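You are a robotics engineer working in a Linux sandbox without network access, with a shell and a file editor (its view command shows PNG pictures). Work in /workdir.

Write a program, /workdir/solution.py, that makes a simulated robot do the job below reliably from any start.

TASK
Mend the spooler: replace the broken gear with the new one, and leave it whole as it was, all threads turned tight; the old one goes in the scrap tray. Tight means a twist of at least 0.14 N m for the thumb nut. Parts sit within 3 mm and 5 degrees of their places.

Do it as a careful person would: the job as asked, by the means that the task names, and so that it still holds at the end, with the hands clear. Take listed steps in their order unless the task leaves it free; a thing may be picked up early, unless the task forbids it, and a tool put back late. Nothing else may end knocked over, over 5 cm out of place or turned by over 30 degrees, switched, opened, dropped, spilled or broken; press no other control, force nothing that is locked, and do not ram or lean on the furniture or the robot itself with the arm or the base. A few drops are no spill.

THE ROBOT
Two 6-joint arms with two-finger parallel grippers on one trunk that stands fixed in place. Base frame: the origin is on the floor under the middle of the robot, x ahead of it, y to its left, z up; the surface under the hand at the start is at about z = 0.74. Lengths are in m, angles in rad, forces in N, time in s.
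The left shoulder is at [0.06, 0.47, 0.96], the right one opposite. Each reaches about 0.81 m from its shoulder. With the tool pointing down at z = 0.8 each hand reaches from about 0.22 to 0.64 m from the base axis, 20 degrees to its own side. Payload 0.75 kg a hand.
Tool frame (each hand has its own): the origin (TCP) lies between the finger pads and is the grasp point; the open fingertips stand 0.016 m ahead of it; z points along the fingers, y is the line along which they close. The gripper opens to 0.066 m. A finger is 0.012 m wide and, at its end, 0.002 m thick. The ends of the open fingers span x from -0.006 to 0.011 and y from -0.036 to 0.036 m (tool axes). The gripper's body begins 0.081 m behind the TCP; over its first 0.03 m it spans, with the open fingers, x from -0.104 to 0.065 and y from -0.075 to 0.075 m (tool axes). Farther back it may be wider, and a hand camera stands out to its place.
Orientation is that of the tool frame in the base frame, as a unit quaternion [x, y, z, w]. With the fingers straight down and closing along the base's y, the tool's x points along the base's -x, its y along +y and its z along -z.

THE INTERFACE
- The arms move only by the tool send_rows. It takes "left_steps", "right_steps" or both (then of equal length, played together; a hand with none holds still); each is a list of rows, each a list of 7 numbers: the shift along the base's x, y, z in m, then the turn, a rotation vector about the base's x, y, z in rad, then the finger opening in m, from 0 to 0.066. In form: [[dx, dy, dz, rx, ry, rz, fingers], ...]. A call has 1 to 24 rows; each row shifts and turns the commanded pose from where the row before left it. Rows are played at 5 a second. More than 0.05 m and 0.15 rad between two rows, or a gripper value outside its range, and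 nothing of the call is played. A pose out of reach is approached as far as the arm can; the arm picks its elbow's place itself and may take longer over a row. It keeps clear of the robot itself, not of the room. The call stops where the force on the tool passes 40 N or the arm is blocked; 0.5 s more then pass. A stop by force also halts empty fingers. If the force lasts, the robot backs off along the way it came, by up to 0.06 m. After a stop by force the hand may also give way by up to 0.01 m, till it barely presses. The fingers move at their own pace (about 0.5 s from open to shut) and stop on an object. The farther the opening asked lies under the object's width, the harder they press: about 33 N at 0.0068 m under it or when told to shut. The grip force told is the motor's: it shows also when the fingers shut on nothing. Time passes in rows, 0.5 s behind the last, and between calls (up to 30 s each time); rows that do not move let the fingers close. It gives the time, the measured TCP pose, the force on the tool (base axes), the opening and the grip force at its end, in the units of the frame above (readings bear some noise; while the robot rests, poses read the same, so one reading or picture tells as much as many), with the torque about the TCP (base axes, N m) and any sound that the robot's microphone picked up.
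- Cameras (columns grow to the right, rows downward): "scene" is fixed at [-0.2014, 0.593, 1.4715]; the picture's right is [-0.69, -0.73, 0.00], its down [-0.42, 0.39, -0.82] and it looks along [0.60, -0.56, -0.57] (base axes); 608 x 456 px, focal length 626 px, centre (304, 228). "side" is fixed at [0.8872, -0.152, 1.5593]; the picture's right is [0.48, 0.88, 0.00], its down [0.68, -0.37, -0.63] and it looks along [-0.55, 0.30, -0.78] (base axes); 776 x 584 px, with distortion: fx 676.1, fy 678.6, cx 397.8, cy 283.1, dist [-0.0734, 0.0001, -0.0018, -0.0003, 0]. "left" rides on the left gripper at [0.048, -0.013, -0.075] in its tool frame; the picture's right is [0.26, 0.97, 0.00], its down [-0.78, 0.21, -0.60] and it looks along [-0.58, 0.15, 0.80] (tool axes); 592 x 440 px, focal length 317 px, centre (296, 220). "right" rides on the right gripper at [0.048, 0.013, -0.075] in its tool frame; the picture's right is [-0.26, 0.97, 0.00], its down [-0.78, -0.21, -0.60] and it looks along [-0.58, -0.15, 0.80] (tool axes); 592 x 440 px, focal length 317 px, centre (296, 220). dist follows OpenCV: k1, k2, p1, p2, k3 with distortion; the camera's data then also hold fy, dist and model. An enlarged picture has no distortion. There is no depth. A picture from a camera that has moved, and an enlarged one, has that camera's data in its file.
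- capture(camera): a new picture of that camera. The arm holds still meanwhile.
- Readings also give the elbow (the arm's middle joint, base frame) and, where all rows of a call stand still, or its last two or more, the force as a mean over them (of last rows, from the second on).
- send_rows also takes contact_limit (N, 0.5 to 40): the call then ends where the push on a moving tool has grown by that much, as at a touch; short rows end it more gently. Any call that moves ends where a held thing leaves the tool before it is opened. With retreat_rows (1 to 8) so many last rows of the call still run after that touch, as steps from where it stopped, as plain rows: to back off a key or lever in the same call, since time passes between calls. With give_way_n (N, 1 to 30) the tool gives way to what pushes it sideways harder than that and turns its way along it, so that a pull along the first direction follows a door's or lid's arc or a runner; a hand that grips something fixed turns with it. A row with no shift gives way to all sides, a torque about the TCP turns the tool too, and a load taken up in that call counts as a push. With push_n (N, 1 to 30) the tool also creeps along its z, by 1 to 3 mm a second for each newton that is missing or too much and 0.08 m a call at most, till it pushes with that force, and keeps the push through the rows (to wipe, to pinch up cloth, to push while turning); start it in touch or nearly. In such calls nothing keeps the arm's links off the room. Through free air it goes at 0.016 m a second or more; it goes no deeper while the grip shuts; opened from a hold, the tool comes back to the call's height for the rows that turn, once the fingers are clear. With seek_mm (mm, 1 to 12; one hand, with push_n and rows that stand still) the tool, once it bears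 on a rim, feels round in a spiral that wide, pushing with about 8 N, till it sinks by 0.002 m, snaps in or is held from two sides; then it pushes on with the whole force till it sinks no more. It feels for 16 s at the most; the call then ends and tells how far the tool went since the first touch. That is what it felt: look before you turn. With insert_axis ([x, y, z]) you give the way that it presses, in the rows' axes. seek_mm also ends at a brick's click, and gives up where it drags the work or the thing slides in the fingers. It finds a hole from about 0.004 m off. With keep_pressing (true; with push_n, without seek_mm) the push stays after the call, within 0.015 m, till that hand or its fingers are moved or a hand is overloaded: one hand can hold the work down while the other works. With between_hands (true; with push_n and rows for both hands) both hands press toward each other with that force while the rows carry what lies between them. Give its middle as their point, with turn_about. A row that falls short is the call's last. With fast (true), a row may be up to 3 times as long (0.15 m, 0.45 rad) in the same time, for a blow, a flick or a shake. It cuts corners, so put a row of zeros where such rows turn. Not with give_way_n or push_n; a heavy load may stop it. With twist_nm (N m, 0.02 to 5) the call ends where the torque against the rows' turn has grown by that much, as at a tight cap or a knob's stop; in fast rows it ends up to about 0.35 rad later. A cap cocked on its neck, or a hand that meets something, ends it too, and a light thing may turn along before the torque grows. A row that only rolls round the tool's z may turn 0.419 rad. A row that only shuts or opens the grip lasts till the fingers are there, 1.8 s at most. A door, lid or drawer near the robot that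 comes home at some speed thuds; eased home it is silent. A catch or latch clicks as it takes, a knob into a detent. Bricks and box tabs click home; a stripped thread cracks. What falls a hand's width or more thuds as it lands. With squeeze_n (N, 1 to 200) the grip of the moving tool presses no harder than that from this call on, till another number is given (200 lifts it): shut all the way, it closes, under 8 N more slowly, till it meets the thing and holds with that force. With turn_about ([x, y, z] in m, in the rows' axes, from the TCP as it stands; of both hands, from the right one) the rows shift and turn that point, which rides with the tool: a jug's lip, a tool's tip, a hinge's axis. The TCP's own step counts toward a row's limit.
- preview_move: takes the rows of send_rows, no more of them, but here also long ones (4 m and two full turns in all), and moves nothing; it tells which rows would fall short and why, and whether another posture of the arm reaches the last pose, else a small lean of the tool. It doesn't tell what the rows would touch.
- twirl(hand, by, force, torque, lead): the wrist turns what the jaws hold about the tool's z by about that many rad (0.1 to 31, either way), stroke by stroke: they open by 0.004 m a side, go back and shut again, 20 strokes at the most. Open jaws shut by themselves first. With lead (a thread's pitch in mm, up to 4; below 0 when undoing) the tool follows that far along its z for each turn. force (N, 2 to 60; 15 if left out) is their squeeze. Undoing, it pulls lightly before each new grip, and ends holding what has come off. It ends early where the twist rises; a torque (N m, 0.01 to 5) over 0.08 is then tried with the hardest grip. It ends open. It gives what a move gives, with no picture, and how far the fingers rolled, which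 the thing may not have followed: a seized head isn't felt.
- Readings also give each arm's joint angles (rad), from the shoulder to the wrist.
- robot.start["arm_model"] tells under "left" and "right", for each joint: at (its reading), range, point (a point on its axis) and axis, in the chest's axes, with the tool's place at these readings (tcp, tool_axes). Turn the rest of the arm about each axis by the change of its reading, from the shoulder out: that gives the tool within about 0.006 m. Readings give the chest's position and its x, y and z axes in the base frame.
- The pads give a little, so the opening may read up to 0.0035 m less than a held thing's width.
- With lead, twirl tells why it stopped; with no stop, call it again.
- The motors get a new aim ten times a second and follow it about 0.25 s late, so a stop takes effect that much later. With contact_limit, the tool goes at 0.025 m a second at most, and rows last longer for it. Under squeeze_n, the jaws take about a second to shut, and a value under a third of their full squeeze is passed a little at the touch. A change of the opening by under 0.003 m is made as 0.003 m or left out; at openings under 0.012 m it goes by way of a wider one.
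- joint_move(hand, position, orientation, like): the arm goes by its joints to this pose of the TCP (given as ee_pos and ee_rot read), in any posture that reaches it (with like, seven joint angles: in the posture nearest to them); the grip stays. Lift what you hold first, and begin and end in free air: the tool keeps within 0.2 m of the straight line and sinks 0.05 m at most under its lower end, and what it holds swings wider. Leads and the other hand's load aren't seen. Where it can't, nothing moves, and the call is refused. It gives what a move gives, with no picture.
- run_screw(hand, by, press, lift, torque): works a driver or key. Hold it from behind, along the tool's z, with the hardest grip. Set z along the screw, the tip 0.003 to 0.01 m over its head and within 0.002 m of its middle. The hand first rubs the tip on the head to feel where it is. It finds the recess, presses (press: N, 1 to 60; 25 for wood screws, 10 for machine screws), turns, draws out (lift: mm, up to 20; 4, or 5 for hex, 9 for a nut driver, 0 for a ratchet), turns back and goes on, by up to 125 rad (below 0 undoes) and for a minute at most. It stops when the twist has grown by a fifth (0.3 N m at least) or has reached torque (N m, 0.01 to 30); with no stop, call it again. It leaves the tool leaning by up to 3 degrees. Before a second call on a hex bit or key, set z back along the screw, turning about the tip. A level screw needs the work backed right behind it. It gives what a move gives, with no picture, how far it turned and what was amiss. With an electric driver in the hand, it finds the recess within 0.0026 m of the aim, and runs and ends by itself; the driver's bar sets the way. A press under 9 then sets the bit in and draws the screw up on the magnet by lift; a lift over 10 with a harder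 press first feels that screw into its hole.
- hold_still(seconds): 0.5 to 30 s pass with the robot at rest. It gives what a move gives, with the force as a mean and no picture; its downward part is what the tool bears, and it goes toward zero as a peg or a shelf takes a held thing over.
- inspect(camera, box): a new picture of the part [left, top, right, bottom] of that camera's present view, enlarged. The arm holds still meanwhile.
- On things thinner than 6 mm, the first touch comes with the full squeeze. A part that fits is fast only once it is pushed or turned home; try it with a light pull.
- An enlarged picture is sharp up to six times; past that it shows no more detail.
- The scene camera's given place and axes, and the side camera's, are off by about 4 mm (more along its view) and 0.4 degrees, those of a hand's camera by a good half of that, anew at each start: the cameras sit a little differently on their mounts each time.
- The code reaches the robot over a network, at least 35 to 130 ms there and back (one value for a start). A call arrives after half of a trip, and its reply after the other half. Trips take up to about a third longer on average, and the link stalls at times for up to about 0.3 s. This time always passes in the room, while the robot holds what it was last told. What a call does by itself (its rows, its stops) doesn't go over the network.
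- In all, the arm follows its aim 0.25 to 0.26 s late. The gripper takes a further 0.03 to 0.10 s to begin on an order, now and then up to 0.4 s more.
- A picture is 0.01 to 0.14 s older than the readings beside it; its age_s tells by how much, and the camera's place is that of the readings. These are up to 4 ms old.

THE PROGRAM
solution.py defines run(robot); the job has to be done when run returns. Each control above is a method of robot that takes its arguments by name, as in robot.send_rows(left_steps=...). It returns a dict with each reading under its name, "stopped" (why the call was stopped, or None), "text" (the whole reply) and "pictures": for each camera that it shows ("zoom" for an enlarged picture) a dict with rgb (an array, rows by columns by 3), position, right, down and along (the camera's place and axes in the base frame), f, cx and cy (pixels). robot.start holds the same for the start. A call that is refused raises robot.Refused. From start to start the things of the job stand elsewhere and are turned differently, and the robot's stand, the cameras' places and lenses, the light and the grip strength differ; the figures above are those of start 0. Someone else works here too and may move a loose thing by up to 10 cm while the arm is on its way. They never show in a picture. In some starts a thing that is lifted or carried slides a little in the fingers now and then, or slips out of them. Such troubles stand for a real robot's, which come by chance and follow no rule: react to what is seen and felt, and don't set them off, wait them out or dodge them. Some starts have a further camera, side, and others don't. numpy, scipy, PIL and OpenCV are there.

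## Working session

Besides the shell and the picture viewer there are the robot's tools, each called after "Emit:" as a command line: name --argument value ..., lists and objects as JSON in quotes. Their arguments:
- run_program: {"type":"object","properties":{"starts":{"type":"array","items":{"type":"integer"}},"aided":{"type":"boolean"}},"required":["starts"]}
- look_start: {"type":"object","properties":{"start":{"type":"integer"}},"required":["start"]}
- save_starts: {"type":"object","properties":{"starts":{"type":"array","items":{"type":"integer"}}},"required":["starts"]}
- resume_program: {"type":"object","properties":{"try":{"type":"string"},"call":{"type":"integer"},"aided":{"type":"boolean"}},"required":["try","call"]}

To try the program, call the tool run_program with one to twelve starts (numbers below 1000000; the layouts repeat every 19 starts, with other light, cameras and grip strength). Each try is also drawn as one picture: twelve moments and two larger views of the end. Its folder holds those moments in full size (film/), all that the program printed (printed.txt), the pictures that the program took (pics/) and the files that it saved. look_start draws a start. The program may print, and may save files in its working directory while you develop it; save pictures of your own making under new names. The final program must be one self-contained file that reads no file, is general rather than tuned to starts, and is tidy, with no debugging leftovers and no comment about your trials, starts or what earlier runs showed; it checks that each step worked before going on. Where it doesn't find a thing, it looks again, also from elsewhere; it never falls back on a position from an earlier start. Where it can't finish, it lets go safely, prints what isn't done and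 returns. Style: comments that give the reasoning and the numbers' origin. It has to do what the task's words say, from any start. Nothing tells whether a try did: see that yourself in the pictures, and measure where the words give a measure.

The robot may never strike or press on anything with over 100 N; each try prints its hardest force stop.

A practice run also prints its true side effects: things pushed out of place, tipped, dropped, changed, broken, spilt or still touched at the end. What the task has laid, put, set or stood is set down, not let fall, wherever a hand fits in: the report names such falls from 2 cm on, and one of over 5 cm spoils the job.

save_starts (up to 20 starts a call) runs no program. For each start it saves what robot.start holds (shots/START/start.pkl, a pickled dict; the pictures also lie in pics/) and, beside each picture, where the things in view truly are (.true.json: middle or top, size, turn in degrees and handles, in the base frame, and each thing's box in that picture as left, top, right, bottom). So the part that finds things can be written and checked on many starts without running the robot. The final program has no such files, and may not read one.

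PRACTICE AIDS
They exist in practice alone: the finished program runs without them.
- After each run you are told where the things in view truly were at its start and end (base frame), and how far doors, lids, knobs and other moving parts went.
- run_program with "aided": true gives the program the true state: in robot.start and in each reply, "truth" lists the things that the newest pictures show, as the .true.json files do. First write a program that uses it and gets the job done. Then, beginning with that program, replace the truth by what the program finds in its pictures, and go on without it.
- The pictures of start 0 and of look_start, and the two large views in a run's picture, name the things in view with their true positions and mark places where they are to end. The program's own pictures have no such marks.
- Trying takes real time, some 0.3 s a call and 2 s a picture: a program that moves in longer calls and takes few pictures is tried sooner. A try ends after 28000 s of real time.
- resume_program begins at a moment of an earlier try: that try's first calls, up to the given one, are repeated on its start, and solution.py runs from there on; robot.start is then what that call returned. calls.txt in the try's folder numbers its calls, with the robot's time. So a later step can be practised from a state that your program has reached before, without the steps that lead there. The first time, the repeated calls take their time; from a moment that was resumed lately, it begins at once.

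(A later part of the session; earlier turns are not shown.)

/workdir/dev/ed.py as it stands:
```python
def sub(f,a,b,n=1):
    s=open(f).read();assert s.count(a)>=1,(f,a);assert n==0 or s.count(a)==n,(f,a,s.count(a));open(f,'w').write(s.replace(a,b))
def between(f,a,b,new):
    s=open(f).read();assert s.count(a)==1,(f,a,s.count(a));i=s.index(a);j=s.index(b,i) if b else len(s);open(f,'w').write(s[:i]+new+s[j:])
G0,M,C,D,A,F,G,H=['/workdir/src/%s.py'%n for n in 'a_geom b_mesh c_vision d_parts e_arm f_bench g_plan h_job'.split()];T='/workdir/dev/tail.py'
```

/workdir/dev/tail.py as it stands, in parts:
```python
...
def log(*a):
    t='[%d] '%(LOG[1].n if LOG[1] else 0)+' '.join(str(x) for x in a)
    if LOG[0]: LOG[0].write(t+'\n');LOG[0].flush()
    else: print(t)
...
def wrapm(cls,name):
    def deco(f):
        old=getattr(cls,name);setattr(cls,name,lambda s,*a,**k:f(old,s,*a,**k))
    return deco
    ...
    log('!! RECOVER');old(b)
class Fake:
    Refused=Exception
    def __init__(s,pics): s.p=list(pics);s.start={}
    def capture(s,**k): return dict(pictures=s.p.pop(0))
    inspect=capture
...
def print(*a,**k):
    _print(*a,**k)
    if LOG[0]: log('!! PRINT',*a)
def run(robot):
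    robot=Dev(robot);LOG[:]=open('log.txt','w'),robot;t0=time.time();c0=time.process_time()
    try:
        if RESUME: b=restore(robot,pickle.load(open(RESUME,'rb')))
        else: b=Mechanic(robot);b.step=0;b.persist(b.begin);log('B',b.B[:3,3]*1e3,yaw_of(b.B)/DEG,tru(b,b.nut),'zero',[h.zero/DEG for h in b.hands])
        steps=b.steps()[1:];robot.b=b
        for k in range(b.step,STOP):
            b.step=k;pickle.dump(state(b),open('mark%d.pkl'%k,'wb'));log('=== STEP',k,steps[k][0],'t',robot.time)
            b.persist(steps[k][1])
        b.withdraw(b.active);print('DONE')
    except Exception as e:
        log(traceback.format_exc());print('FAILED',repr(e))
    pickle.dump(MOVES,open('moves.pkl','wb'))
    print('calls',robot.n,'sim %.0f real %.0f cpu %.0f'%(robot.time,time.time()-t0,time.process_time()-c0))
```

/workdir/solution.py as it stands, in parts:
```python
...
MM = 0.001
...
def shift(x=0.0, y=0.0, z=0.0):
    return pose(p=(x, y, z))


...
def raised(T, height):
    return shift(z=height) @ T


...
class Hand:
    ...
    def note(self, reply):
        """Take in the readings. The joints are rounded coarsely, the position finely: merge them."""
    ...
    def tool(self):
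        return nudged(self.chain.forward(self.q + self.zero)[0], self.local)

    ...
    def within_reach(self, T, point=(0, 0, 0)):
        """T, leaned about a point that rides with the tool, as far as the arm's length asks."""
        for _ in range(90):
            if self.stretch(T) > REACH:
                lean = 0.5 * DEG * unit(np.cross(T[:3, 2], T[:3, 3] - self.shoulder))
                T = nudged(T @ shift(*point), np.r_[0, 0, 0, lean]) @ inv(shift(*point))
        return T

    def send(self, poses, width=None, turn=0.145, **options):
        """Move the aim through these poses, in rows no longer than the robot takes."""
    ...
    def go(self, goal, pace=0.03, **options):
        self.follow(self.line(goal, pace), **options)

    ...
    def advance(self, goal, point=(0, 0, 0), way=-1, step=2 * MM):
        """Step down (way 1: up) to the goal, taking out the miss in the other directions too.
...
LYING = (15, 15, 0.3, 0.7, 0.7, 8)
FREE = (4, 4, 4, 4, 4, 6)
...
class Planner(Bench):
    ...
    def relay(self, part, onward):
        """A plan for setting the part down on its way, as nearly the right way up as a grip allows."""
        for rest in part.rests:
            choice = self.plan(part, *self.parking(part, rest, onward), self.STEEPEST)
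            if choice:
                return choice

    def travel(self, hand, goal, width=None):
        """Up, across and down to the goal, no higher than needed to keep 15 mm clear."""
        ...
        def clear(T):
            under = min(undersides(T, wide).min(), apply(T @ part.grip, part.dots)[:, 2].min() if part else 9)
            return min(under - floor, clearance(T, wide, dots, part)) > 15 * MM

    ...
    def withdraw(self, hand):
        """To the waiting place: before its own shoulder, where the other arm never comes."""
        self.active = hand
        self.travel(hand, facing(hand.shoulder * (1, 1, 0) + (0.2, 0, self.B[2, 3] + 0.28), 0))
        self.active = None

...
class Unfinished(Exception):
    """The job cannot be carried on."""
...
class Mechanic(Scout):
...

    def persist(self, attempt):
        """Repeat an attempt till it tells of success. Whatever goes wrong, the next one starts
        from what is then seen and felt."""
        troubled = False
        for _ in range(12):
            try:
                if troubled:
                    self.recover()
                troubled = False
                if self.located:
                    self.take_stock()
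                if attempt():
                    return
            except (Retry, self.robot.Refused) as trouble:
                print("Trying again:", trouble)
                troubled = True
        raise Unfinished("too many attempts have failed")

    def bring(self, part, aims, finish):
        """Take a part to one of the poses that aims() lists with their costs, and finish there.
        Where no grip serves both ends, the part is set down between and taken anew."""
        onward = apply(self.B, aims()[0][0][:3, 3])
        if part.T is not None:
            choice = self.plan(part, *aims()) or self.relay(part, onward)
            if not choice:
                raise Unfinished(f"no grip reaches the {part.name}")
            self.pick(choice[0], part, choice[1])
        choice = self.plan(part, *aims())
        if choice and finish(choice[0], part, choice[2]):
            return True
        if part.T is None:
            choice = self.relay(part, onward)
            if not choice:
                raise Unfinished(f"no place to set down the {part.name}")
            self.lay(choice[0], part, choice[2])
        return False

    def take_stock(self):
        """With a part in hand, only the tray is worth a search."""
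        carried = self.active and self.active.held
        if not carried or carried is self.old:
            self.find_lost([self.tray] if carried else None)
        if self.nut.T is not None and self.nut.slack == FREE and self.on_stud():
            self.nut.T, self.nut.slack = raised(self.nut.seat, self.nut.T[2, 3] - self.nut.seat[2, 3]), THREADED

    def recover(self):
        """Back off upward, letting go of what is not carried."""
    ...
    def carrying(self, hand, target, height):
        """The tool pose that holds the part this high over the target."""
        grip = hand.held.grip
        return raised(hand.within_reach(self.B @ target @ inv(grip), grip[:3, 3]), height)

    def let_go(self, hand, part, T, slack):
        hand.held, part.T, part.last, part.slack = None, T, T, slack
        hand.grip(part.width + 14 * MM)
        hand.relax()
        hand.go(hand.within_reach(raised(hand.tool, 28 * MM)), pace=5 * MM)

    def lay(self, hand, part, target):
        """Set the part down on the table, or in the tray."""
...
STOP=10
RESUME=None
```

```bash
cd /workdir && ls runs/050_start23 | grep -v "^f0\|^look" ; grep -h -B6 -A3 "stopped" runs/050_start23/log.txt runs/050_start37/log.txt | cut -c1-220; grep -l "left the\|slipped" runs/04[5-9]*/log.txt runs/050*/log.txt
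```

```text
bare.png
calls.txt
film
film.png
log.txt
mark0.pkl
moves.pkl
pics
printed.txt
solution.py
[82] grip w 28.6 force 32.7 {}
[83] !! heard: pop
[84] look r cone OK 1.6s dP [ 0.1 -0.1 -0.1  0.   0.  -0. ] plate 0.34/97 new 0.78/102 old 0.24/34 cover 0.51/84 nut 0.69/71 crank 0.68/130 W1 0.52/216 cone 0.48/266 | d [-1.1 -0.1 -0.4  0.  -0.8  0.4] inhand [ 2.9 -0.1 
[84] plan cone right [ 534 -335  826] hd 30 lean 5 s0.480 c86 0.0s
[87] travel r [ 534 -335  846] hd 30 lean 5 calls 3 miss [-4.  -1.4 -3.4 -0.1  0.3  0. ]
[88] look r cone OK 0.4s dP [0. 0. 0. 0. 0. 0.] cone 0.44/247 | d [ 1.8 -0.8  2.1  0.5  1.4  0.1] inhand [ 2.8 -0.2  9.8]
[89] !! stopped: stopped in row 1 (right hand): the held thing left the tool; the commanded pose is now the measured one
[89] !! PRINT Trying again: the right arm stopped: stopped in row 1 (right hand): the held thing left the tool; the commanded pose is now the measured one
[89] !! RECOVER
[95] travel r [ 456 -355  978] hd 16 lean 10 calls 2 miss [-1.9 -1.6 -2.2  0.2  0.2 -0. ]
[96] look r plate NOT SEEN 0.0s dP [-0.2 -0.3 -0.1  0.  -0.  -0. ] 
--
[882] look l crank OK 0.1s dP [ 0.4  0.  -0.2  0.1  0.   0. ] plate 0.43/165 crank 0.72/169 W2 0.32/18 | d [-0.3  0.4  0.1  0.4  0.2  0.4]
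[889] advance left 0.3 xy [-0.7  0.3] z/F 17.8/0 16.3/1 14.6/2 10.4/1 6.9/1 4.6/1 3.3/2 0.3/1
[889]   settle 0 [-0.7  0.3  0.   0.2  0.3 -0.2]
[892] grip w 20.8 force 32.6 {}
[894] look l crank OK 0.6s dP [ 0.3  0.1  0.3  0.  -0.   0.1] plate 0.49/219 W2 0.39/30 crank 0.72/243 | d [ 0.6 -0.1 -0.9  0.6  3.1 -1.8] inhand [3.6 0.1 9.9]
[894] plan crank left [472 122 800] hd -102 lean 3 s0.542 c16 0.0s
[895] !! stopped: stopped in row 3 (left hand): the held thing left the tool; the commanded pose is now the measured one
[895] !! PRINT Trying again: the left arm stopped: stopped in row 3 (left hand): the held thing left the tool; the commanded pose is now the measured one
[895] !! RECOVER
[901] travel l [302 126 881] hd -55 lean 10 calls 2 miss [-2.1  1.2 -5.3  0.4  0.3  0.4]
[902] look l crank NOT SEEN 0.7s dP [ 0.6  0.2 -0.  -0.1  0.1  0. ] plate 0.56/362 tray 0.44/45 new 0.34/71 cover 0.60/104 nut 0.58/47 crank 0.11/31 W1 0.51/101 W2 0.38/88 | d [10.1  0.2 -0.  -0.   0.  -2.4]
runs/050_start23/log.txt
runs/050_start37/log.txtgrep: runs/04[5-9]*/log.txt: No such file or directory
```

```bash
cd /workdir && cat > /tmp/e.py <<'E'
from ed import *
s=open(H).read()
i=s.index('def run(robot):')
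s=s[:i].rstrip()+'''

    def stand_down(self):
        """One attempt at setting down what is still in hand, and at getting the hand out of the way."""
        hand = self.active
        choice = hand and hand.held and self.relay(hand.held, self.B[:3, 3])
        if choice:
            self.lay(hand, hand.held, choice[2])
        elif hand and hand.held:    # no place is free: lower it where it is, till it bears on something
            hand.advance(raised(hand.tool, self.B[2, 3] - hand.tool[2, 3]), step=6 * MM)
            self.let_go(hand, hand.held, None, FREE)
        if hand:
            self.withdraw(hand)
        return True


def run(robot):
    mechanic = Mechanic(robot)
    steps = mechanic.steps()
    try:
        while steps:
            mechanic.persist(steps[0][1], stock=True)
            steps.pop(0)
        print("The spooler is mended.")
    except Unfinished as reason:
        print(f"Giving up: {reason}. Not done: {'; '.join(name for name, _ in steps)}.")
    try:
        mechanic.persist(mechanic.stand_down, stock=False)
    except Unfinished:
        print("The hand could not be taken clear.")
'''
open(H,'w').write(s)
between(H,'    def persist(self, attempt):','    def bring(self','''    def persist(self, attempt, stock):
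        """Repeat an attempt till it tells of success. Whatever goes wrong, the next one starts from
        what is then seen and felt; with stock, whatever has gone missing is found first."""
        troubled = False
        for _ in range(12):
            try:
                if troubled:
                    self.recover()
                troubled = False
                if stock and self.located:
                    self.take_stock()
                if attempt():
                    return
            except (Retry, self.robot.Refused) as trouble:
                print("Trying again:", trouble)
                troubled = True
        raise Unfinished("too many attempts have failed")

''')
sub(T,"b.persist(b.begin)","b.persist(b.begin,True)")
sub(T,"b.persist(steps[k][1])","b.persist(steps[k][1],True)")
sub(T,"""        log(traceback.format_exc());print('FAILED',repr(e))
""","""        log(traceback.format_exc());print('FAILED',repr(e))
        try: b.persist(b.stand_down,False)
        except Exception: log(traceback.format_exc())
""")
sub(T,"class Fake:","""DROPS=[]
def drop(b,h,height):
    p=h.held;h.go(h.within_reach(raised(h.tool,height)));log('!! INJECT drop',p.name)
    rows=[[0,0,0,0,0,0,min(h.width+.012,.066)]]*3;h.note(b.robot.send_rows(**{h.side+'_steps':rows}));h.send([h.aim]*6)
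@wrapm(Mechanic,'pick')
def _(old,b,h,part,grip):
    lying=part.slack==LYING;old(b,h,part,grip)
    for d in DROPS:
        if d[0]==b.step and d[1]=='pick': DROPS.remove(d);drop(b,h,d[2]);break
@wrapm(Mechanic,'lay')
def _(old,b,h,part,target):
    for d in DROPS:
        if d[0]==b.step and d[1]=='lay': DROPS.remove(d);b.travel(h,b.carrying(h,target,.02));drop(b,h,d[2]);break
    return old(b,h,part,target)
@wrapm(Mechanic,'insert')
def _(old,b,h,part,target,*a):
    for d in DROPS:
        if d[0]==b.step and d[1]=='insert': DROPS.remove(d);b.travel(h,shift(*d[3])@b.carrying(h,target,part.engaged+.01));drop(b,h,0);break
    return old(b,h,part,target,*a)
class Fake:""")
sub(T,"    try:\n        if RESUME:","""    rng=np.random.default_rng(int(abs(np.array(robot.start['left_joint angles'])).sum()*1e5+robot.start['pictures']['left']['rgb'].sum())%2**31)
    for k in rng.permutation(len(MENU))[:INJECT]: DROPS.append((*MENU[k],rng.uniform(.005,.025)*(MENU[k][1]!='pick' or MENU[k][0]>4),(*rng.normal(0,.006,2),0)))
    log('cwd',os.getcwd(),'DROPS',DROPS)
    try:
        if RESUME:""")
E
dev/py /tmp/e.py; cat > dev/mk.sh <<'E'
#!/bin/bash
# usage: [INJECT=n] [MENU="[(7,'pick'),..]"] mk.sh [STOP] [RESUME]
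cd /workdir; (cat src/*.py dev/tail.py; echo "STOP=${1:-10}"; echo "INJECT=${INJECT:-0}"; echo "MENU=${MENU:-[]}"; if [ -n "$2" ]; then echo "RESUME='/workdir/runs/$2'"; else echo "RESUME=None"; fi) > solution.py; python3 -c "import ast;ast.parse(open('solution.py').read())"; python3 -m pyflakes solution.py 2>/dev/null | grep -v "unused\|redefin" | head
E
dev/mk.sh; cat dev/sum.sh dev/ev.sh dev/l.sh
```

```text
#!/bin/bash
# usage: sum.sh RUN [starts]: events of each try
r=$(printf %03d $1); shift
for d in ${@:-$(ls -d /workdir/runs/${r}_start* | sed 's/.*start//' | sort -n)}; do echo -n "--- $d: "; grep -a "!! \|=== STEP" /workdir/runs/${r}_start$d/log.txt | grep -v "RECOVER\|heard: \(pop\|snap\)$\|PRINT Trying again: the [a-z]* arm stopped" | sed 's/=== STEP \([0-9]\).*/S\1/; s/!! //; s/PRINT //; s/Trying again: //; s/stopped: stopped in row [0-9]* //; s/; the commanded.*//; s/(the readings.*//' | cut -c1-120 | tr '\n' ';' | cut -c1-${W:-1100}; echo; done
#!/bin/bash
# usage: ev.sh RUN START PATTERN BEFORE AFTER [nth]
f=/workdir/runs/$(printf %03d $1)_start$2/log.txt
grep -v "settle" $f | sed 's/dP \[[^]]*\]//; s/ \(W[12]\|tray\) [0-9./]*//g; s/; the commanded pose is now the measured one//; s/  */ /g' > /tmp/ev.txt
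n=$(grep -n -- "$3" /tmp/ev.txt | sed -n "${6:-1}p" | cut -d: -f1)
sed -n "$((n-$4)),$((n+$5))p" /tmp/ev.txt | cut -c1-${W:-190}
#!/bin/bash
W=400 /workdir/dev/lg.sh "$@" | sed 's/dP \[[^]]*\]//; s/ \(W[12]\) [0-9./]*//g; s/; the commanded pose is now the measured one//; s/  */ /g; s/\[ /[/g; s/ \]/]/g; s/ [0-9.]*s / /' | grep "^\[" | grep -v "${X:-zzz}" | cut -c1-${W:-190}
```

```bash
cd /workdir && INJECT=2 MENU="[(0,'lay'),(1,'lay'),(2,'lay'),(3,'lay'),(4,'pick'),(5,'pick'),(6,'pick'),(7,'pick'),(8,'pick'),(9,'pick')]" dev/mk.sh
```

```text
(no output)
```

Emit:
run_program --starts '[23,37,29,14,1,22,19,26,32,33,38,39]' --aided true

```text
start 23: the program ran to its end; ended at 1115 s after 1000 calls; force stops 0; side effects: none; picture: runs/051_start23/film.png
truly, at the start (base frame, m): crank gear middle [0.42, 0.022, 0.773], turned -90.0 degrees; spindle gear middle [0.42, -0.074, 0.773], turned -90.0 degrees; new gear middle [0.415, -0.209, 0.746], turned -175.0 degrees; gear cover middle [0.42, -0.018, 0.773], turned -90.0 degrees; thumb nut middle [0.42, -0.036, 0.782], turned -90.0 degrees; spooler crank middle [0.42, 0.045, 0.805], turned -90.0 degrees; winding cone middle [0.42, -0.074, 0.826], turned -90.0 degrees; broken gear middle [0.42, -0.036, 0.762], turned -82.0 degrees; scrap tray top [0.462, 0.225, 0.744], turned -114.0 degrees; scrap tray middle [0.462, 0.225, 0.755], turned -114.0 degrees; leaflet middle [0.652, -0.013, 0.873], turned -89.0 degrees
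truly, at the end (base frame, m): crank gear middle [0.42, 0.022, 0.773], turned -88.0 degrees; spindle gear middle [0.42, -0.074, 0.773], turned -89.0 degrees; new gear middle [0.42, -0.036, 0.762], turned 1.0 degrees; gear cover middle [0.42, -0.018, 0.773], turned -90.0 degrees; thumb nut middle [0.42, -0.036, 0.782], turned -88.0 degrees; spooler crank middle [0.42, 0.045, 0.805], turned -90.0 degrees; winding cone middle [0.42, -0.074, 0.826], turned -91.0 degrees; broken gear middle [0.463, 0.226, 0.75], turned 164.0 degrees; scrap tray top [0.462, 0.227, 0.744], turned -114.0 degrees; scrap tray middle [0.462, 0.227, 0.755], turned -114.0 degrees
Trying again: the new gear is not where it was
Trying again: the new gear slipped out
Trying again: the fingers did not come to rest at the thumb nut
Trying again: the cone slipped out
DONE
calls 1000 sim 1115 real 831 cpu 101

start 37: the program ran to its end; ended at 1159 s after 983 calls; force stops 0; side effects: none; picture: runs/051_start37/film.png
truly, at the start (base frame, m): crank gear middle [0.47, 0.122, 0.773], turned -90.0 degrees; spindle gear middle [0.47, 0.026, 0.773], turned -90.0 degrees; new gear middle [0.524, -0.13, 0.746], turned -133.0 degrees; gear cover middle [0.47, 0.082, 0.773], turned -90.0 degrees; thumb nut middle [0.47, 0.064, 0.782], turned -90.0 degrees; spooler crank middle [0.47, 0.145, 0.805], turned -90.0 degrees; winding cone middle [0.47, 0.026, 0.826], turned -90.0 degrees; broken gear middle [0.47, 0.064, 0.762], turned -82.0 degrees; scrap tray top [0.505, 0.278, 0.744], turned -110.0 degrees; scrap tray middle [0.505, 0.278, 0.755], turned -110.0 degrees; leaflet middle [0.707, 0.095, 0.873], turned -91.0 degrees
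truly, at the end (base frame, m): crank gear middle [0.47, 0.122, 0.773], turned -90.0 degrees; spindle gear middle [0.47, 0.026, 0.773], turned -90.0 degrees; new gear middle [0.47, 0.064, 0.762], turned -115.0 degrees; gear cover middle [0.47, 0.082, 0.773], turned -90.0 degrees; thumb nut middle [0.47, 0.064, 0.782], turned -39.0 degrees; spooler crank middle [0.47, 0.145, 0.805], turned -90.0 degrees; winding cone middle [0.47, 0.026, 0.826], turned -90.0 degrees; broken gear middle [0.506, 0.277, 0.75], turned -12.0 degrees; scrap tray top [0.506, 0.278, 0.744], turned -110.0 degrees; scrap tray middle [0.506, 0.278, 0.755], turned -110.0 degrees
Trying again: the cone slipped out
Trying again: the fingers did not come to rest at the thumb nut
Trying again: the new gear is not where it was
Trying again: the cover slipped out
DONE
calls 983 sim 1159 real 804 cpu 95

start 29: the program ran to its end; ended at 495 s after 359 calls; force stops 0; side effects: none; picture: runs/051_start29/film.png
truly, at the start (base frame, m): crank gear middle [0.47, 0.022, 0.773], turned -90.0 degrees; spindle gear middle [0.47, -0.074, 0.773], turned -90.0 degrees; new gear middle [0.359, -0.131, 0.746], turned -136.0 degrees; gear cover middle [0.47, -0.018, 0.773], turned -90.0 degrees; thumb nut middle [0.47, -0.036, 0.782], turned -90.0 degrees; spooler crank middle [0.47, 0.045, 0.805], turned -90.0 degrees; winding cone middle [0.47, -0.074, 0.826], turned -90.0 degrees; broken gear middle [0.47, -0.036, 0.762], turned -82.0 degrees; scrap tray top [0.467, 0.183, 0.744], turned -118.0 degrees; scrap tray middle [0.467, 0.183, 0.755], turned -118.0 degrees; leaflet middle [0.668, -0.026, 0.873], turned -90.0 degrees
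truly, at the end (base frame, m): crank gear middle [0.47, 0.022, 0.773], turned -89.0 degrees; spindle gear middle [0.47, -0.074, 0.773], turned -90.0 degrees; new gear middle [0.359, -0.131, 0.746], turned -136.0 degrees; gear cover middle [0.47, -0.018, 0.773], turned -90.0 degrees; thumb nut middle [0.502, -0.026, 0.76], turned 25.0 degrees; spooler crank middle [0.318, -0.002, 0.762], turned -85.0 degrees; winding cone middle [0.414, -0.29, 0.788], turned -91.0 degrees; broken gear middle [0.47, -0.036, 0.762], turned -82.0 degrees; scrap tray top [0.467, 0.183, 0.744], turned -118.0 degrees
Trying again: the crank slipped out
Trying again: the fingers missed the thumb nut
FAILED Unfinished('no grip reaches the thumb nut')
calls 359 sim 495 real 378 cpu 57

start 14: the program ran to its end; ended at 1060 s after 896 calls; force stops 0; side effects: none; picture: runs/051_start14/film.png
truly, at the start (base frame, m): crank gear middle [0.47, 0.122, 0.773], turned -90.0 degrees; spindle gear middle [0.47, 0.026, 0.773], turned -90.0 degrees; new gear middle [0.351, 0.066, 0.746], turned 50.0 degrees; gear cover middle [0.47, 0.082, 0.773], turned -90.0 degrees; thumb nut middle [0.47, 0.064, 0.782], turned -90.0 degrees; spooler crank middle [0.47, 0.145, 0.805], turned -90.0 degrees; winding cone middle [0.47, 0.026, 0.826], turned -90.0 degrees; broken gear middle [0.47, 0.064, 0.762], turned -82.0 degrees; scrap tray top [0.362, 0.265, 0.744], turned -83.0 degrees; scrap tray middle [0.362, 0.265, 0.755], turned -83.0 degrees; leaflet middle [0.657, 0.011, 0.873], turned -91.0 degrees
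truly, at the end (base frame, m): crank gear middle [0.47, 0.122, 0.773], turned -91.0 degrees; spindle gear middle [0.47, 0.026, 0.773], turned -89.0 degrees; new gear middle [0.47, 0.064, 0.762], turned 0.0 degrees; gear cover middle [0.47, 0.082, 0.773], turned -90.0 degrees; thumb nut middle [0.47, 0.064, 0.782], turned -81.0 degrees; spooler crank middle [0.469, 0.145, 0.805], turned -89.0 degrees; winding cone middle [0.47, 0.026, 0.826], turned -89.0 degrees; broken gear middle [0.362, 0.263, 0.75], turned 16.0 degrees; scrap tray top [0.362, 0.265, 0.744], turned -83.0 degrees; scrap tray middle [0.362, 0.265, 0.755], turned -83.0 degrees
Trying again: the thumb nut slipped out
Trying again: the cone slipped out
DONE
calls 896 sim 1060 real 753 cpu 80

start 1: the program ran to its end; ended at 1072 s after 927 calls; force stops 0; side effects: none; picture: runs/051_start1/film.png
truly, at the start (base frame, m): crank gear middle [0.47, 0.122, 0.773], turned -90.0 degrees; spindle gear middle [0.47, 0.026, 0.773], turned -90.0 degrees; new gear middle [0.314, -0.072, 0.746], turned -19.0 degrees; gear cover middle [0.47, 0.082, 0.773], turned -90.0 degrees; thumb nut middle [0.47, 0.064, 0.782], turned -90.0 degrees; spooler crank middle [0.47, 0.145, 0.805], turned -90.0 degrees; winding cone middle [0.47, 0.026, 0.826], turned -90.0 degrees; broken gear middle [0.47, 0.064, 0.762], turned -82.0 degrees; scrap tray top [0.338, 0.305, 0.744], turned -51.0 degrees; scrap tray middle [0.338, 0.305, 0.755], turned -51.0 degrees; leaflet middle [0.64, 0.083, 0.873], turned -84.0 degrees
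truly, at the end (base frame, m): crank gear middle [0.47, 0.122, 0.773], turned -90.0 degrees; spindle gear middle [0.47, 0.026, 0.773], turned -90.0 degrees; new gear middle [0.47, 0.064, 0.762], turned -48.0 degrees; gear cover middle [0.47, 0.083, 0.773], turned -90.0 degrees; thumb nut middle [0.47, 0.064, 0.782], turned 31.0 degrees; spooler crank middle [0.471, 0.145, 0.805], turned -91.0 degrees; winding cone middle [0.47, 0.026, 0.826], turned -90.0 degrees; broken gear middle [0.339, 0.305, 0.75], turned 47.0 degrees; scrap tray top [0.338, 0.304, 0.744], turned -51.0 degrees; scrap tray middle [0.338, 0.304, 0.755], turned -51.0 degrees
Trying again: the thumb nut slipped out
Trying again: the thumb nut slipped out
DONE
calls 927 sim 1072 real 790 cpu 90

start 22: the program ran to its end; ended at 3023 s after 3171 calls; force stops 0; side effects: none; picture: runs/051_start22/film.png
truly, at the start (base frame, m): crank gear middle [0.52, -0.028, 0.773], turned -90.0 degrees; spindle gear middle [0.52, -0.124, 0.773], turned -90.0 degrees; new gear middle [0.393, -0.105, 0.746], turned 82.0 degrees; gear cover middle [0.52, -0.068, 0.773], turned -90.0 degrees; thumb nut middle [0.52, -0.086, 0.782], turned -90.0 degrees; spooler crank middle [0.52, -0.005, 0.805], turned -90.0 degrees; winding cone middle [0.52, -0.124, 0.826], turned -90.0 degrees; broken gear middle [0.52, -0.086, 0.762], turned -82.0 degrees; scrap tray top [0.398, 0.185, 0.744], turned -80.0 degrees; scrap tray middle [0.398, 0.185, 0.755], turned -80.0 degrees
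truly, at the end (base frame, m): crank gear middle [0.52, -0.028, 0.773], turned -88.0 degrees; spindle gear middle [0.52, -0.124, 0.773], turned -96.0 degrees; new gear middle [0.52, -0.086, 0.762], turned 82.0 degrees; gear cover middle [0.522, -0.025, 0.793], turned -90.0 degrees; thumb nut middle [0.408, -0.201, 0.746], turned -174.0 degrees; spooler crank middle [0.547, -0.332, 0.762], turned -93.0 degrees; winding cone middle [0.441, -0.331, 0.788], turned -91.0 degrees; broken gear middle [0.399, 0.185, 0.75], turned -12.0 degrees; scrap tray top [0.398, 0.185, 0.744], turned -80.0 degrees; scrap tray middle [0.398, 0.185, 0.755], turned -80.0 degrees
Trying again: the crank slipped out
Trying again: the new gear slipped out
Trying again: the cover does not go on
Trying again: the cover does not go on
Trying again: the cover does not go on
Trying again: the cover does not go on
Trying again: the cover does not go on
Trying again: the cover does not go on
Trying again: the cover does not go on
Trying again: the cover does not go on
Trying again: the cover does not go on
Trying again: the cover does not go on
Trying again: the cover does not go on
FAILED Unfinished('too many attempts have failed')
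calls 3171 sim 3023 real 2311 cpu 385

start 19: the program ran to its end; ended at 699 s after 534 calls; force stops 0; side effects: none; picture: runs/051_start19/film.png
truly, at the start (base frame, m): crank gear middle [0.42, 0.122, 0.773], turned -90.0 degrees; spindle gear middle [0.42, 0.026, 0.773], turned -90.0 degrees; new gear middle [0.271, 0.041, 0.746], turned -126.0 degrees; gear cover middle [0.42, 0.082, 0.773], turned -90.0 degrees; thumb nut middle [0.42, 0.064, 0.782], turned -90.0 degrees; spooler crank middle [0.42, 0.145, 0.805], turned -90.0 degrees; winding cone middle [0.42, 0.026, 0.826], turned -90.0 degrees; broken gear middle [0.42, 0.064, 0.762], turned -82.0 degrees; scrap tray top [0.524, 0.312, 0.744], turned -99.0 degrees; leaflet middle [0.599, -0.033, 0.873], turned -81.0 degrees; scrap tray middle [0.524, 0.312, 0.755], turned -99.0 degrees
truly, at the end (base frame, m): crank gear middle [0.42, 0.122, 0.773], turned -90.0 degrees; spindle gear middle [0.42, 0.026, 0.773], turned -93.0 degrees; new gear middle [0.42, 0.064, 0.762], turned -131.0 degrees; gear cover middle [0.42, 0.236, 0.743], turned -33.0 degrees; thumb nut middle [0.362, 0.24, 0.746], turned 166.0 degrees; spooler crank middle [0.278, 0.191, 0.762], turned -93.0 degrees; winding cone middle [0.326, 0.322, 0.788], turned -90.0 degrees; broken gear middle [0.525, 0.312, 0.75], turned -1.0 degrees; scrap tray top [0.524, 0.312, 0.744], turned -99.0 degrees; scrap tray middle [0.524, 0.312, 0.755], turned -99.0 degrees
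Trying again: the thumb nut slipped out
Trying again: the left arm stopped: stopped in row 8 (left hand): the held thing left the tool; the commanded pose is now the measured one
Trying again: the scrap tray is not where it was
Trying again: the scrap tray is not where it was
Trying again: the scrap tray is not where it was
FAILED Unfinished('no grip reaches the cover')
calls 534 sim 699 real 572 cpu 73

start 26: the program ran to its end; ended at 1127 s after 1012 calls; force stops 0; side effects: none; picture: runs/051_start26/film.png
truly, at the start (base frame, m): crank gear middle [0.42, 0.072, 0.773], turned -90.0 degrees; spindle gear middle [0.42, -0.024, 0.773], turned -90.0 degrees; new gear middle [0.289, -0.001, 0.746], turned -92.0 degrees; gear cover middle [0.42, 0.032, 0.773], turned -90.0 degrees; thumb nut middle [0.42, 0.014, 0.782], turned -90.0 degrees; spooler crank middle [0.42, 0.095, 0.805], turned -90.0 degrees; winding cone middle [0.42, -0.024, 0.826], turned -90.0 degrees; broken gear middle [0.42, 0.014, 0.762], turned -82.0 degrees; scrap tray top [0.378, 0.29, 0.744], turned -83.0 degrees; scrap tray middle [0.378, 0.29, 0.755], turned -83.0 degrees; leaflet middle [0.588, -0.015, 0.873], turned -90.0 degrees
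truly, at the end (base frame, m): crank gear middle [0.42, 0.072, 0.773], turned -89.0 degrees; spindle gear middle [0.42, -0.024, 0.773], turned -91.0 degrees; new gear middle [0.42, 0.014, 0.762], turned -131.0 degrees; gear cover middle [0.42, 0.032, 0.773], turned -90.0 degrees; thumb nut middle [0.42, 0.014, 0.782], turned -87.0 degrees; spooler crank middle [0.42, 0.095, 0.805], turned -90.0 degrees; winding cone middle [0.42, -0.024, 0.826], turned -90.0 degrees; broken gear middle [0.379, 0.287, 0.75], turned 15.0 degrees; scrap tray top [0.379, 0.286, 0.744], turned -83.0 degrees; scrap tray middle [0.379, 0.286, 0.755], turned -83.0 degrees
Trying again: the broken gear slipped out
Trying again: the cone slipped out
DONE
calls 1012 sim 1127 real 810 cpu 104

start 32: the program ran to its end; ended at 1095 s after 983 calls; force stops 0; side effects: none; picture: runs/051_start32/film.png
truly, at the start (base frame, m): crank gear middle [0.47, 0.122, 0.773], turned -90.0 degrees; spindle gear middle [0.47, 0.026, 0.773], turned -90.0 degrees; new gear middle [0.552, 0.023, 0.746], turned 58.0 degrees; gear cover middle [0.47, 0.082, 0.773], turned -90.0 degrees; thumb nut middle [0.47, 0.064, 0.782], turned -90.0 degrees; spooler crank middle [0.47, 0.145, 0.805], turned -90.0 degrees; winding cone middle [0.47, 0.026, 0.826], turned -90.0 degrees; broken gear middle [0.47, 0.064, 0.762], turned -82.0 degrees; scrap tray top [0.374, 0.324, 0.744], turned -65.0 degrees; scrap tray middle [0.374, 0.324, 0.755], turned -65.0 degrees
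truly, at the end (base frame, m): crank gear middle [0.47, 0.122, 0.773], turned -88.0 degrees; spindle gear middle [0.47, 0.026, 0.773], turned -89.0 degrees; new gear middle [0.47, 0.064, 0.762], turned -17.0 degrees; gear cover middle [0.47, 0.082, 0.773], turned -90.0 degrees; thumb nut middle [0.47, 0.064, 0.782], turned -46.0 degrees; spooler crank middle [0.47, 0.145, 0.805], turned -90.0 degrees; winding cone middle [0.47, 0.026, 0.826], turned -90.0 degrees; broken gear middle [0.377, 0.323, 0.75], turned 33.0 degrees; scrap tray top [0.374, 0.324, 0.744], turned -65.0 degrees; scrap tray middle [0.374, 0.324, 0.755], turned -65.0 degrees
Trying again: the new gear slipped out
Trying again: the fingers did not come to rest at the thumb nut
Trying again: the crank slipped out
DONE
calls 983 sim 1095 real 807 cpu 91

start 33: the program ran to its end; ended at 1468 s after 1111 calls; force stops 0; side effects: none; picture: runs/051_start33/film.png
truly, at the start (base frame, m): crank gear middle [0.47, 0.122, 0.773], turned -90.0 degrees; spindle gear middle [0.47, 0.026, 0.773], turned -90.0 degrees; new gear middle [0.351, 0.066, 0.746], turned 50.0 degrees; gear cover middle [0.47, 0.082, 0.773], turned -90.0 degrees; thumb nut middle [0.47, 0.064, 0.782], turned -90.0 degrees; spooler crank middle [0.47, 0.145, 0.805], turned -90.0 degrees; winding cone middle [0.47, 0.026, 0.826], turned -90.0 degrees; broken gear middle [0.47, 0.064, 0.762], turned -82.0 degrees; scrap tray top [0.362, 0.265, 0.744], turned -83.0 degrees; scrap tray middle [0.362, 0.265, 0.755], turned -83.0 degrees
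truly, at the end (base frame, m): crank gear middle [0.47, 0.122, 0.773], turned -90.0 degrees; spindle gear middle [0.47, 0.026, 0.773], turned -90.0 degrees; new gear middle [0.47, 0.064, 0.762], turned 16.0 degrees; gear cover middle [0.47, 0.082, 0.773], turned -90.0 degrees; thumb nut middle [0.47, 0.064, 0.782], turned -76.0 degrees; spooler crank middle [0.47, 0.145, 0.805], turned -89.0 degrees; winding cone middle [0.61, 0.392, 0.763], turned -63.0 degrees; broken gear middle [0.363, 0.264, 0.75], turned 16.0 degrees; scrap tray top [0.362, 0.265, 0.744], turned -83.0 degrees; scrap tray middle [0.362, 0.265, 0.755], turned -83.0 degrees
Trying again: the fingers did not come to rest at the thumb nut
Trying again: the crank slipped out
Trying again: the cone slipped out
Trying again: the cone is not where it was
Trying again: the cone is not where it was
Trying again: the cone is not where it was
Trying again: the cone is not where it was
Trying again: the cone is not where it was
Trying again: the cone is not where it was
Trying again: the cone is not where it was
Trying again: the cone is not where it was
Trying again: the cone is not where it was
Trying again: the cone is not where it was
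Trying again: the cone is not where it was
FAILED Unfinished('too many attempts have failed')
calls 1111 sim 1468 real 1112 cpu 254

start 38: the program ran to its end; ended at 1013 s after 870 calls; force stops 0; side effects: none; picture: runs/051_start38/film.png
truly, at the start (base frame, m): crank gear middle [0.42, 0.122, 0.773], turned -90.0 degrees; spindle gear middle [0.42, 0.026, 0.773], turned -90.0 degrees; new gear middle [0.271, 0.041, 0.746], turned -126.0 degrees; gear cover middle [0.42, 0.082, 0.773], turned -90.0 degrees; thumb nut middle [0.42, 0.064, 0.782], turned -90.0 degrees; spooler crank middle [0.42, 0.145, 0.805], turned -90.0 degrees; winding cone middle [0.42, 0.026, 0.826], turned -90.0 degrees; broken gear middle [0.42, 0.064, 0.762], turned -82.0 degrees; scrap tray top [0.524, 0.312, 0.744], turned -99.0 degrees; leaflet middle [0.599, -0.033, 0.873], turned -81.0 degrees; scrap tray middle [0.524, 0.312, 0.755], turned -99.0 degrees
truly, at the end (base frame, m): crank gear middle [0.42, 0.122, 0.773], turned -90.0 degrees; spindle gear middle [0.42, 0.026, 0.773], turned -91.0 degrees; new gear middle [0.42, 0.064, 0.762], turned -147.0 degrees; gear cover middle [0.42, 0.082, 0.773], turned -90.0 degrees; thumb nut middle [0.42, 0.064, 0.782], turned -89.0 degrees; spooler crank middle [0.42, 0.145, 0.805], turned -90.0 degrees; winding cone middle [0.42, 0.026, 0.826], turned -90.0 degrees; broken gear middle [0.526, 0.312, 0.75], turned -1.0 degrees; scrap tray top [0.524, 0.312, 0.744], turned -99.0 degrees; scrap tray middle [0.524, 0.312, 0.755], turned -99.0 degrees
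Trying again: the cover slipped out
Trying again: the broken gear slipped out
Trying again: the crank is not where it was
DONE
calls 870 sim 1013 real 775 cpu 84

start 39: the program ran to its end; ended at 1203 s after 1039 calls; force stops 0; side effects: none; picture: runs/051_start39/film.png
truly, at the start (base frame, m): crank gear middle [0.47, 0.122, 0.773], turned -90.0 degrees; spindle gear middle [0.47, 0.026, 0.773], turned -90.0 degrees; new gear middle [0.314, -0.072, 0.746], turned -19.0 degrees; gear cover middle [0.47, 0.082, 0.773], turned -90.0 degrees; thumb nut middle [0.47, 0.064, 0.782], turned -90.0 degrees; spooler crank middle [0.47, 0.145, 0.805], turned -90.0 degrees; winding cone middle [0.47, 0.026, 0.826], turned -90.0 degrees; broken gear middle [0.47, 0.064, 0.762], turned -82.0 degrees; scrap tray top [0.338, 0.305, 0.744], turned -51.0 degrees; scrap tray middle [0.338, 0.305, 0.755], turned -51.0 degrees; leaflet middle [0.64, 0.083, 0.873], turned -84.0 degrees
truly, at the end (base frame, m): crank gear middle [0.47, 0.122, 0.773], turned -90.0 degrees; spindle gear middle [0.47, 0.026, 0.773], turned -90.0 degrees; new gear middle [0.47, 0.064, 0.762], turned -33.0 degrees; gear cover middle [0.47, 0.082, 0.773], turned -90.0 degrees; thumb nut middle [0.47, 0.064, 0.782], turned 24.0 degrees; spooler crank middle [0.47, 0.145, 0.805], turned -90.0 degrees; winding cone middle [0.47, 0.026, 0.826], turned -89.0 degrees; broken gear middle [0.341, 0.304, 0.75], turned 48.0 degrees; scrap tray top [0.338, 0.304, 0.744], turned -51.0 degrees; scrap tray middle [0.338, 0.304, 0.755], turned -51.0 degrees
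Trying again: the fingers did not come to rest at the thumb nut
Trying again: the left arm stopped: stopped in row 12 (left hand): the held thing left the tool; the commanded pose is now the measured one
Trying again: the thumb nut slipped out
Trying again: the left arm stopped: stopped in row 4 (left hand): the torque grew by the amount asked; the commanded pose is now the measured one
Trying again: the crank slipped out
DONE
calls 1039 sim 1203 real 874 cpu 112
```

```bash
cd /workdir && W=1500 dev/sum.sh 51 29 22 19 33; grep -h cwd runs/051_start29/log.txt
```

```text
--- 29: [36] S0;[108] S1;[137] INJECT drop crank;[139] the crank slipped out;[156] found crank ('[323  -1 761] tilt 18', True) [0.318, -0.002, 0.762] y-85.0 t18 19s;[156] S2;[323] TRUTH moved thumb nut [0.47, -0.038, 0.796] -> [0.465, -0.05, 0.786] yaw -148.0 tilt 90;[326] TRUTH moved thumb nut [0.465, -0.05, 0.786] -> [0.502, -0.026, 0.76] yaw 25.0 tilt 0;[339] the fingers missed the thumb nut;[357] found nut ('[509 -24 760] tilt 4', False) [0.502, -0.026, 0.76] y25.0 t0 9s;[357] FAILED Unfinished('no grip reaches the thumb nut');[359] calls 359 sim 495 real 378 cpu 57;

--- 22: [39] S0;[110] S1;[133] INJECT drop crank;[135] the crank slipped out;[152] found crank ('[ 547 -337  760] tilt 18', True) [0.547, -0.332, 0.762] y-93.0 t19 15s;[152] S2;[317] S3;[354] S4;[429] S5;[450] INJECT drop new gear;[452] the new gear slipped out;[470] found new ('[ 392 -111  743] tilt 0', True) [0.394, -0.106, 0.746] y83.0 t0 6s;[540] S6;[544] TRUTH moved gear cover [0.343, -0.249, 0.743] -> [0.34, -0.164, 0.743] yaw -90.0 tilt 0;[545] TRUTH moved gear cover [0.34, -0.164, 0.743] -> [0.34, -0.156, 0.743] yaw -90.0 tilt 0;[801] the cover does not go on;[1059] the cover does not go on;[1298] the cover does not go on;[1520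] the cover does not go on;[1753] the cover does not go on;[1979] the cover does not go on;[2198] the cover does not go on;[2440] the cover does not go on;[2679] the cover does not go on;[2924] the cover does not go on;[3157] the cover does not go on;[3157] FAILED Unfinished('too many attempts have failed');[3171] calls 3171 sim 3023 real 2311 cpu 385;

--- 19: [46] S0;[118] S1;[151] S2;[303] TRUTH moved thumb nut [0.419, 0.064, 0.791] -> [0.421, 0.062, 0.799] yaw 104.0 tilt 1;[312] INJECT drop thumb nut;[314] the thumb nut slipped out;[334] found nut ('[359 239 745] tilt 0', True) [0.362, 0.24, 0.746] y166.0 t0 7s;[334] S3;[353] (left hand): the held thing left the tool;[353] heard: thud;[370] found cover ('[416 234 741] tilt 0', True) [0.42, 0.236, 0.743] y-33.0 t180 7s;[370] S4;[396] the scrap tray is not where it was;[412] found tray ('[521 313 753] tilt 0', True) [0.524, 0.312, 0.755] y-99.0 t0 2s;[416] the scrap tray is not where it was;[432] found tray ('[521 312 752] tilt 0', True) [0.524, 0.312, 0.755] y-99.0 t0 2s;[436] the scrap tray is not where it was;[452] found tray ('[521 312 752] tilt 0', True) [0.524, 0.312, 0.755] y-99.0 t0 2s;[472] S5;[532] S6;[532] FAILED Unfinished('no grip reaches the cover');[534] calls 534 sim 699 real 572 cpu 73;

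--- 33: [38] S0;[109] S1;[149] S2;[244] the fingers did not come to rest at the thumb nut;[339] S3;[374] S4;[413] S5;[464] S6;[504] S7;[742] S8;[763] INJECT drop crank;[765] the crank slipped out;[785] found crank ('[375 416 760] tilt 19', True) [0.377, 0.411, 0.762] y-175.0 t19 15s;[828] S9;[846] INJECT drop cone;[848] the cone slipped out;[860] found cone False [0.61, 0.392, 0.763] y-63.0 t101 5s;[891] found cone ('[607 395 760] tilt 102', True) [0.61, 0.392, 0.763] y-63.0 t101 18s;[898] the cone is not where it was;[914] found cone ('[607 395 760] tilt 102', True) [0.61, 0.392, 0.763] y-63.0 t101 9s;[920] the cone is not where it was;[936] found cone ('[607 395 760] tilt 102', True) [0.61, 0.392, 0.763] y-63.0 t101 9s;[944] the cone is not where it was;[960] found cone ('[607 395 760] tilt 102', True) [0.61, 0.392, 0.763] y-63.0 t101 9s;[966] the cone is not where it was;[981] found cone ('[607 395 760] tilt 102', True) [0.61, 0.392, 0.763] y-63.0 t101 8s;[985] the cone is not where it was;[1000] found cone ('[607 395 760] tilt 102', True) [0.61, 0.392, 0.763] y-63.0 t101 8s;[1004] the cone is not where it was;[1020] found cone ('[607 395 760] tilt 102', True) [0.61, 0.392, 0.763] y-63.0 t101 8s;[1024] the cone is not where it was;[1040] found cone ('[607 395 760] tilt 102', True) [0.61, 0.392, 0.763] y-63.0 t101 8s;[1046] the cone is not where it was;[1062] found cone ('[607 395 760] tilt 102', True) [0.61, 0.392, 0.763] y-63.0 t101 8s;[1066] the cone is not where it was;[1082] f

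[0] cwd /workdir/runs/051_start29 DROPS [(3, 'lay', 0.0172506484882491, (np.float64(-0.0003975990563459989), np.float64(0.0014836587345695104), 0)), (1, 'lay', 0.0217573041563267, (np.float64(0.010491394806137066), np.float64(0.0008878537768327166), 0))]
```

```bash
cd /workdir && W=200 dev/ev.sh 51 29 "missed the thumb" 42 22
```

```text
[192] grip w 20.8 force 32.0 {}
[193] roll -5.20 twist 0.02 lag -0.006 w 20.8 drift [-0.7 0.8 0.1] F [-1.6 -0.9 -0.3]
[200] roll 5.20 twist 0.03 lag 0.007 w 35.8 drift [1.5 1.2 5.6] F [ 2.5 3.6 -0.1]
[202] look r nut OK 0.3s plate 0.75/377 new 0.74/52 old 0.20/66 cover 0.63/227 nut 0.50/284 crank 0.51/41 cone 0.30/49 | d [-0. 0. -0.1 -0.1 0. 0. ]
[203] advance left -1.5 xy [2.1 1.2] z/F 4.6/-0 -1.5/2
[211] grip w 19.5 force 31.7 {}
[212] roll -5.20 twist 0.03 lag -0.007 w 19.2 drift [-0.9 1.2 1. ] F [3.7 3.1 4.2]
[218] roll 5.19 twist -0.00 lag 0.003 w 36.2 drift [-0.1 -0.6 0.4] F [-2.2 -2.5 -0.7]
[220] look r nut OK 0.3s plate 0.74/397 new 0.74/53 old 0.21/79 cover 0.64/262 nut 0.53/293 crank 0.54/49 cone 0.31/52 | d [ 0. 0. -0. -0.1 0.1 0.1]
[223] advance left -2.9 xy [1.1 1. ] z/F 8.3/-1 5.6/2 1.2/1 -2.9/1
[234] grip w 20.8 force 32.1 {}
[235] roll -5.20 twist -0.00 lag -0.011 w 20.8 drift [-1.5 2.1 1.2] F [-0.5 0.6 0.2]
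[241] roll 5.19 twist 0.03 lag 0.009 w 35.8 drift [ 0.2 -0. 0.7] F [-3.5 -2.7 0.5]
[243] look r nut OK 0.3s plate 0.74/387 new 0.71/47 old 0.21/64 cover 0.65/239 nut 0.53/302 crank 0.54/44 cone 0.35/58 | d [-0. -0. -0.1 -0.1 0. -0. ]
[245] advance left -2.5 xy [0.9 0.8] z/F 3.9/0 0.6/0 -2.5/1
[249] grip w 20.2 force 32.2 {}
[250] roll -5.20 twist 0.05 lag -0.012 w 19.5 drift [-2. 1.8 1.2] F [-1.6 -0.8 0.4]
[260] roll 5.18 twist -0.03 lag 0.010 w 36.5 drift [0.6 0.4 2.3] F [-0.8 -0.5 -1.6]
[262] look r nut OK 0.3s plate 0.73/395 new 0.70/58 old 0.20/61 cover 0.62/244 nut 0.48/275 crank 0.57/58 cone 0.30/51 | d [-0.1 -0. 0.2 -0. 0. 0.1]
[263] advance left 0.3 xy [1.4 0.8] z/F 3.7/-2 0.3/0
[274] grip w 20.8 force 32.4 {}
[275] roll -5.20 twist 0.01 lag -0.013 w 20.8 drift [-1.2 0.8 0.7] F [-3.2 -3.7 -0.4]
[281] roll 5.19 twist -0.03 lag 0.003 w 35.8 drift [1.1 0.5 5.2] F [3.3 2.7 0.4]
[283] look r nut OK 0.4s plate 0.74/408 new 0.72/51 old 0.21/76 cover 0.63/266 nut 0.55/305 crank 0.53/55 cone 0.32/54 | d [-0. 0. -0.1 -0.1 0.1 0. ]
[287] advance left -0.9 xy [0. 0.6] z/F 8.6/0 8.3/0 7.7/-0 3.0/-0 -0.9/1
[290] grip w 20.2 force 31.9 {}
[291] roll -5.20 twist 0.03 lag -0.006 w 19.5 drift [-1.6 0.4 0.7] F [-4.9 -5. 1.3]
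[294] advance left 5.0 xy [0.1 0.1] z/F -5.0/1 -5.0/-8 -5.0/-9
[296] look r nut OK 1.9s plate 0.71/393 old 0.26/60 cover 0.52/124 crank 0.74/64 nut 0.38/212 | d [ 0.7 0. 0.1 -0.7 -0.1 -0.2] inhand [ 3.5 -0.1 9.7]
[301] roll 5.20 twist 0.02 lag 0.007 w 35.5 drift [1.6 1.2 4.7] F [-2.2 -2.8 -0.6]
[303] look r nut OK 0.3s plate 0.74/395 new 0.70/49 old 0.21/66 cover 0.64/268 nut 0.55/309 crank 0.52/50 cone 0.33/55 | d [-0. 0. -0.1 -0.1 0.1 0.1]
[304] advance left -1.3 xy [2.1 1.1] z/F 5.4/-1 -1.3/-0
[312] grip w 20.8 force 32.7 {}
[313] roll -5.20 twist -0.02 lag 0.002 w 20.8 drift [-1. 1.1 4.6] F [1. 1.2 0.1]
[319] advance left 0.1 xy [0.3 0.2] z/F -5.0/0 -5.1/-1 -3.3/-3 -1.8/-0 -1.1/0 -1.4/-1 -0.1/-1
[321] look r nut NOT SEEN 1.9s plate 0.58/242 old 0.25/62 cover 0.50/127 crank 0.77/61 nut 0.28/177 | d [-0.3 0. -0.1 0.3 2. -0.2] inhand [4.8 0.3 6. ]
[323] !! TRUTH moved thumb nut [0.47, -0.038, 0.796] -> [0.465, -0.05, 0.786] yaw -148.0 tilt 90
[326] !! TRUTH moved thumb nut [0.465, -0.05, 0.786] -> [0.502, -0.026, 0.76] yaw 25.0 tilt 0
[326] roll 5.21 twist 0.02 lag 0.011 w 35.8 drift [ 0.8 -0.7 2.9] F [ 1.7 1.5 -0.5]
[328] look r nut NOT SEEN 0.3s plate 0.75/418 new 0.71/45 old 0.21/77 cover 0.65/271 nut 0.02/9 crank 0.59/61 cone 0.31/54 | d [-0.1 0.1 0. -0.1 -0. -0. ]
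[330] advance left -1.5 xy [0.5 0.6] z/F 6.6/-0 6.4/2 -1.5/1
[339] grip w 5.4 force 31.9 {}
[339] !! PRINT Trying again: the fingers missed the thumb nut
[339] !! RECOVER
[345] travel r [421 -92 979] hd 46 lean 10 calls 2 miss [ 0.7 0.5 -0.6 -0.1 -0. -0. ]
[346] look r plate OK 0.2s plate 0.61/433 old 0.28/46 cover 0.52/114
[348] travel r [ 511 -150 961] hd 106 lean 20 calls 2 miss [ 0.5 0.4 -2. 0.1 -0. -0.1]
[349] look r plate OK 0.2s plate 0.48/234 new 0.80/79 old 0.17/25 cover 0.55/144 crank 0.74/52
[350] travel r [360 -6 961] hd -14 lean 20 calls 1 miss [ 1.7 -2.3 0.2 -0.3 -0.2 -0.4]
[351] look r plate OK 0.2s plate 0.63/444 new 0.66/269 old 0.30/46 cover 0.56/132 cone 0.37/84
[353] travel r [485 -48 861] hd 45 lean 10 calls 2 miss [-0.2 0.1 -0.2 -0. 0.2 -0.3]
[354] look r plate OK 0.2s plate 0.61/215 old 0.23/61 cover 0.57/129
[356] travel r [524 -82 849] hd 105 lean 25 calls 2 miss [ 1.2 -0.4 0.2 0. 0.2 -0.2]
[357] look r plate OK 0.2s plate 0.54/363 old 0.24/49 cover 0.57/148 crank 0.61/47
[357] judged nut 22 79 0.61 [509 -24 759] tilt 3 F | 28 0.45 [513 -21 756] tilt 80 F | 18 0.35 [502 -25 768] tilt 90 F TRUE [0.502, -0.026, 0.76] y25.0 t0
[357] judged nut 23 76 0.57 [509 -24 760] tilt 4 F | 75 0.57 [509 -24 760] tilt 4 F | 74 0.55 [509 -25 761] tilt 5 F TRUE [0.502, -0.026, 0.76] y25.0 t0
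[357] !! found nut ('[509 -24 760] tilt 4', False) [0.502, -0.026, 0.76] y25.0 t0 9s
[357] plan nut NONE 0.0s
[357] plan nut NONE 0.0s
[357] plan nut NONE 0.0s
[357] plan nut NONE 0.0s
[357] plan nut NONE 0.0s
[357] Traceback (most recent call last):
 File "solution.py", line 2150, in run
 b.persist(steps[k][1],True)
```

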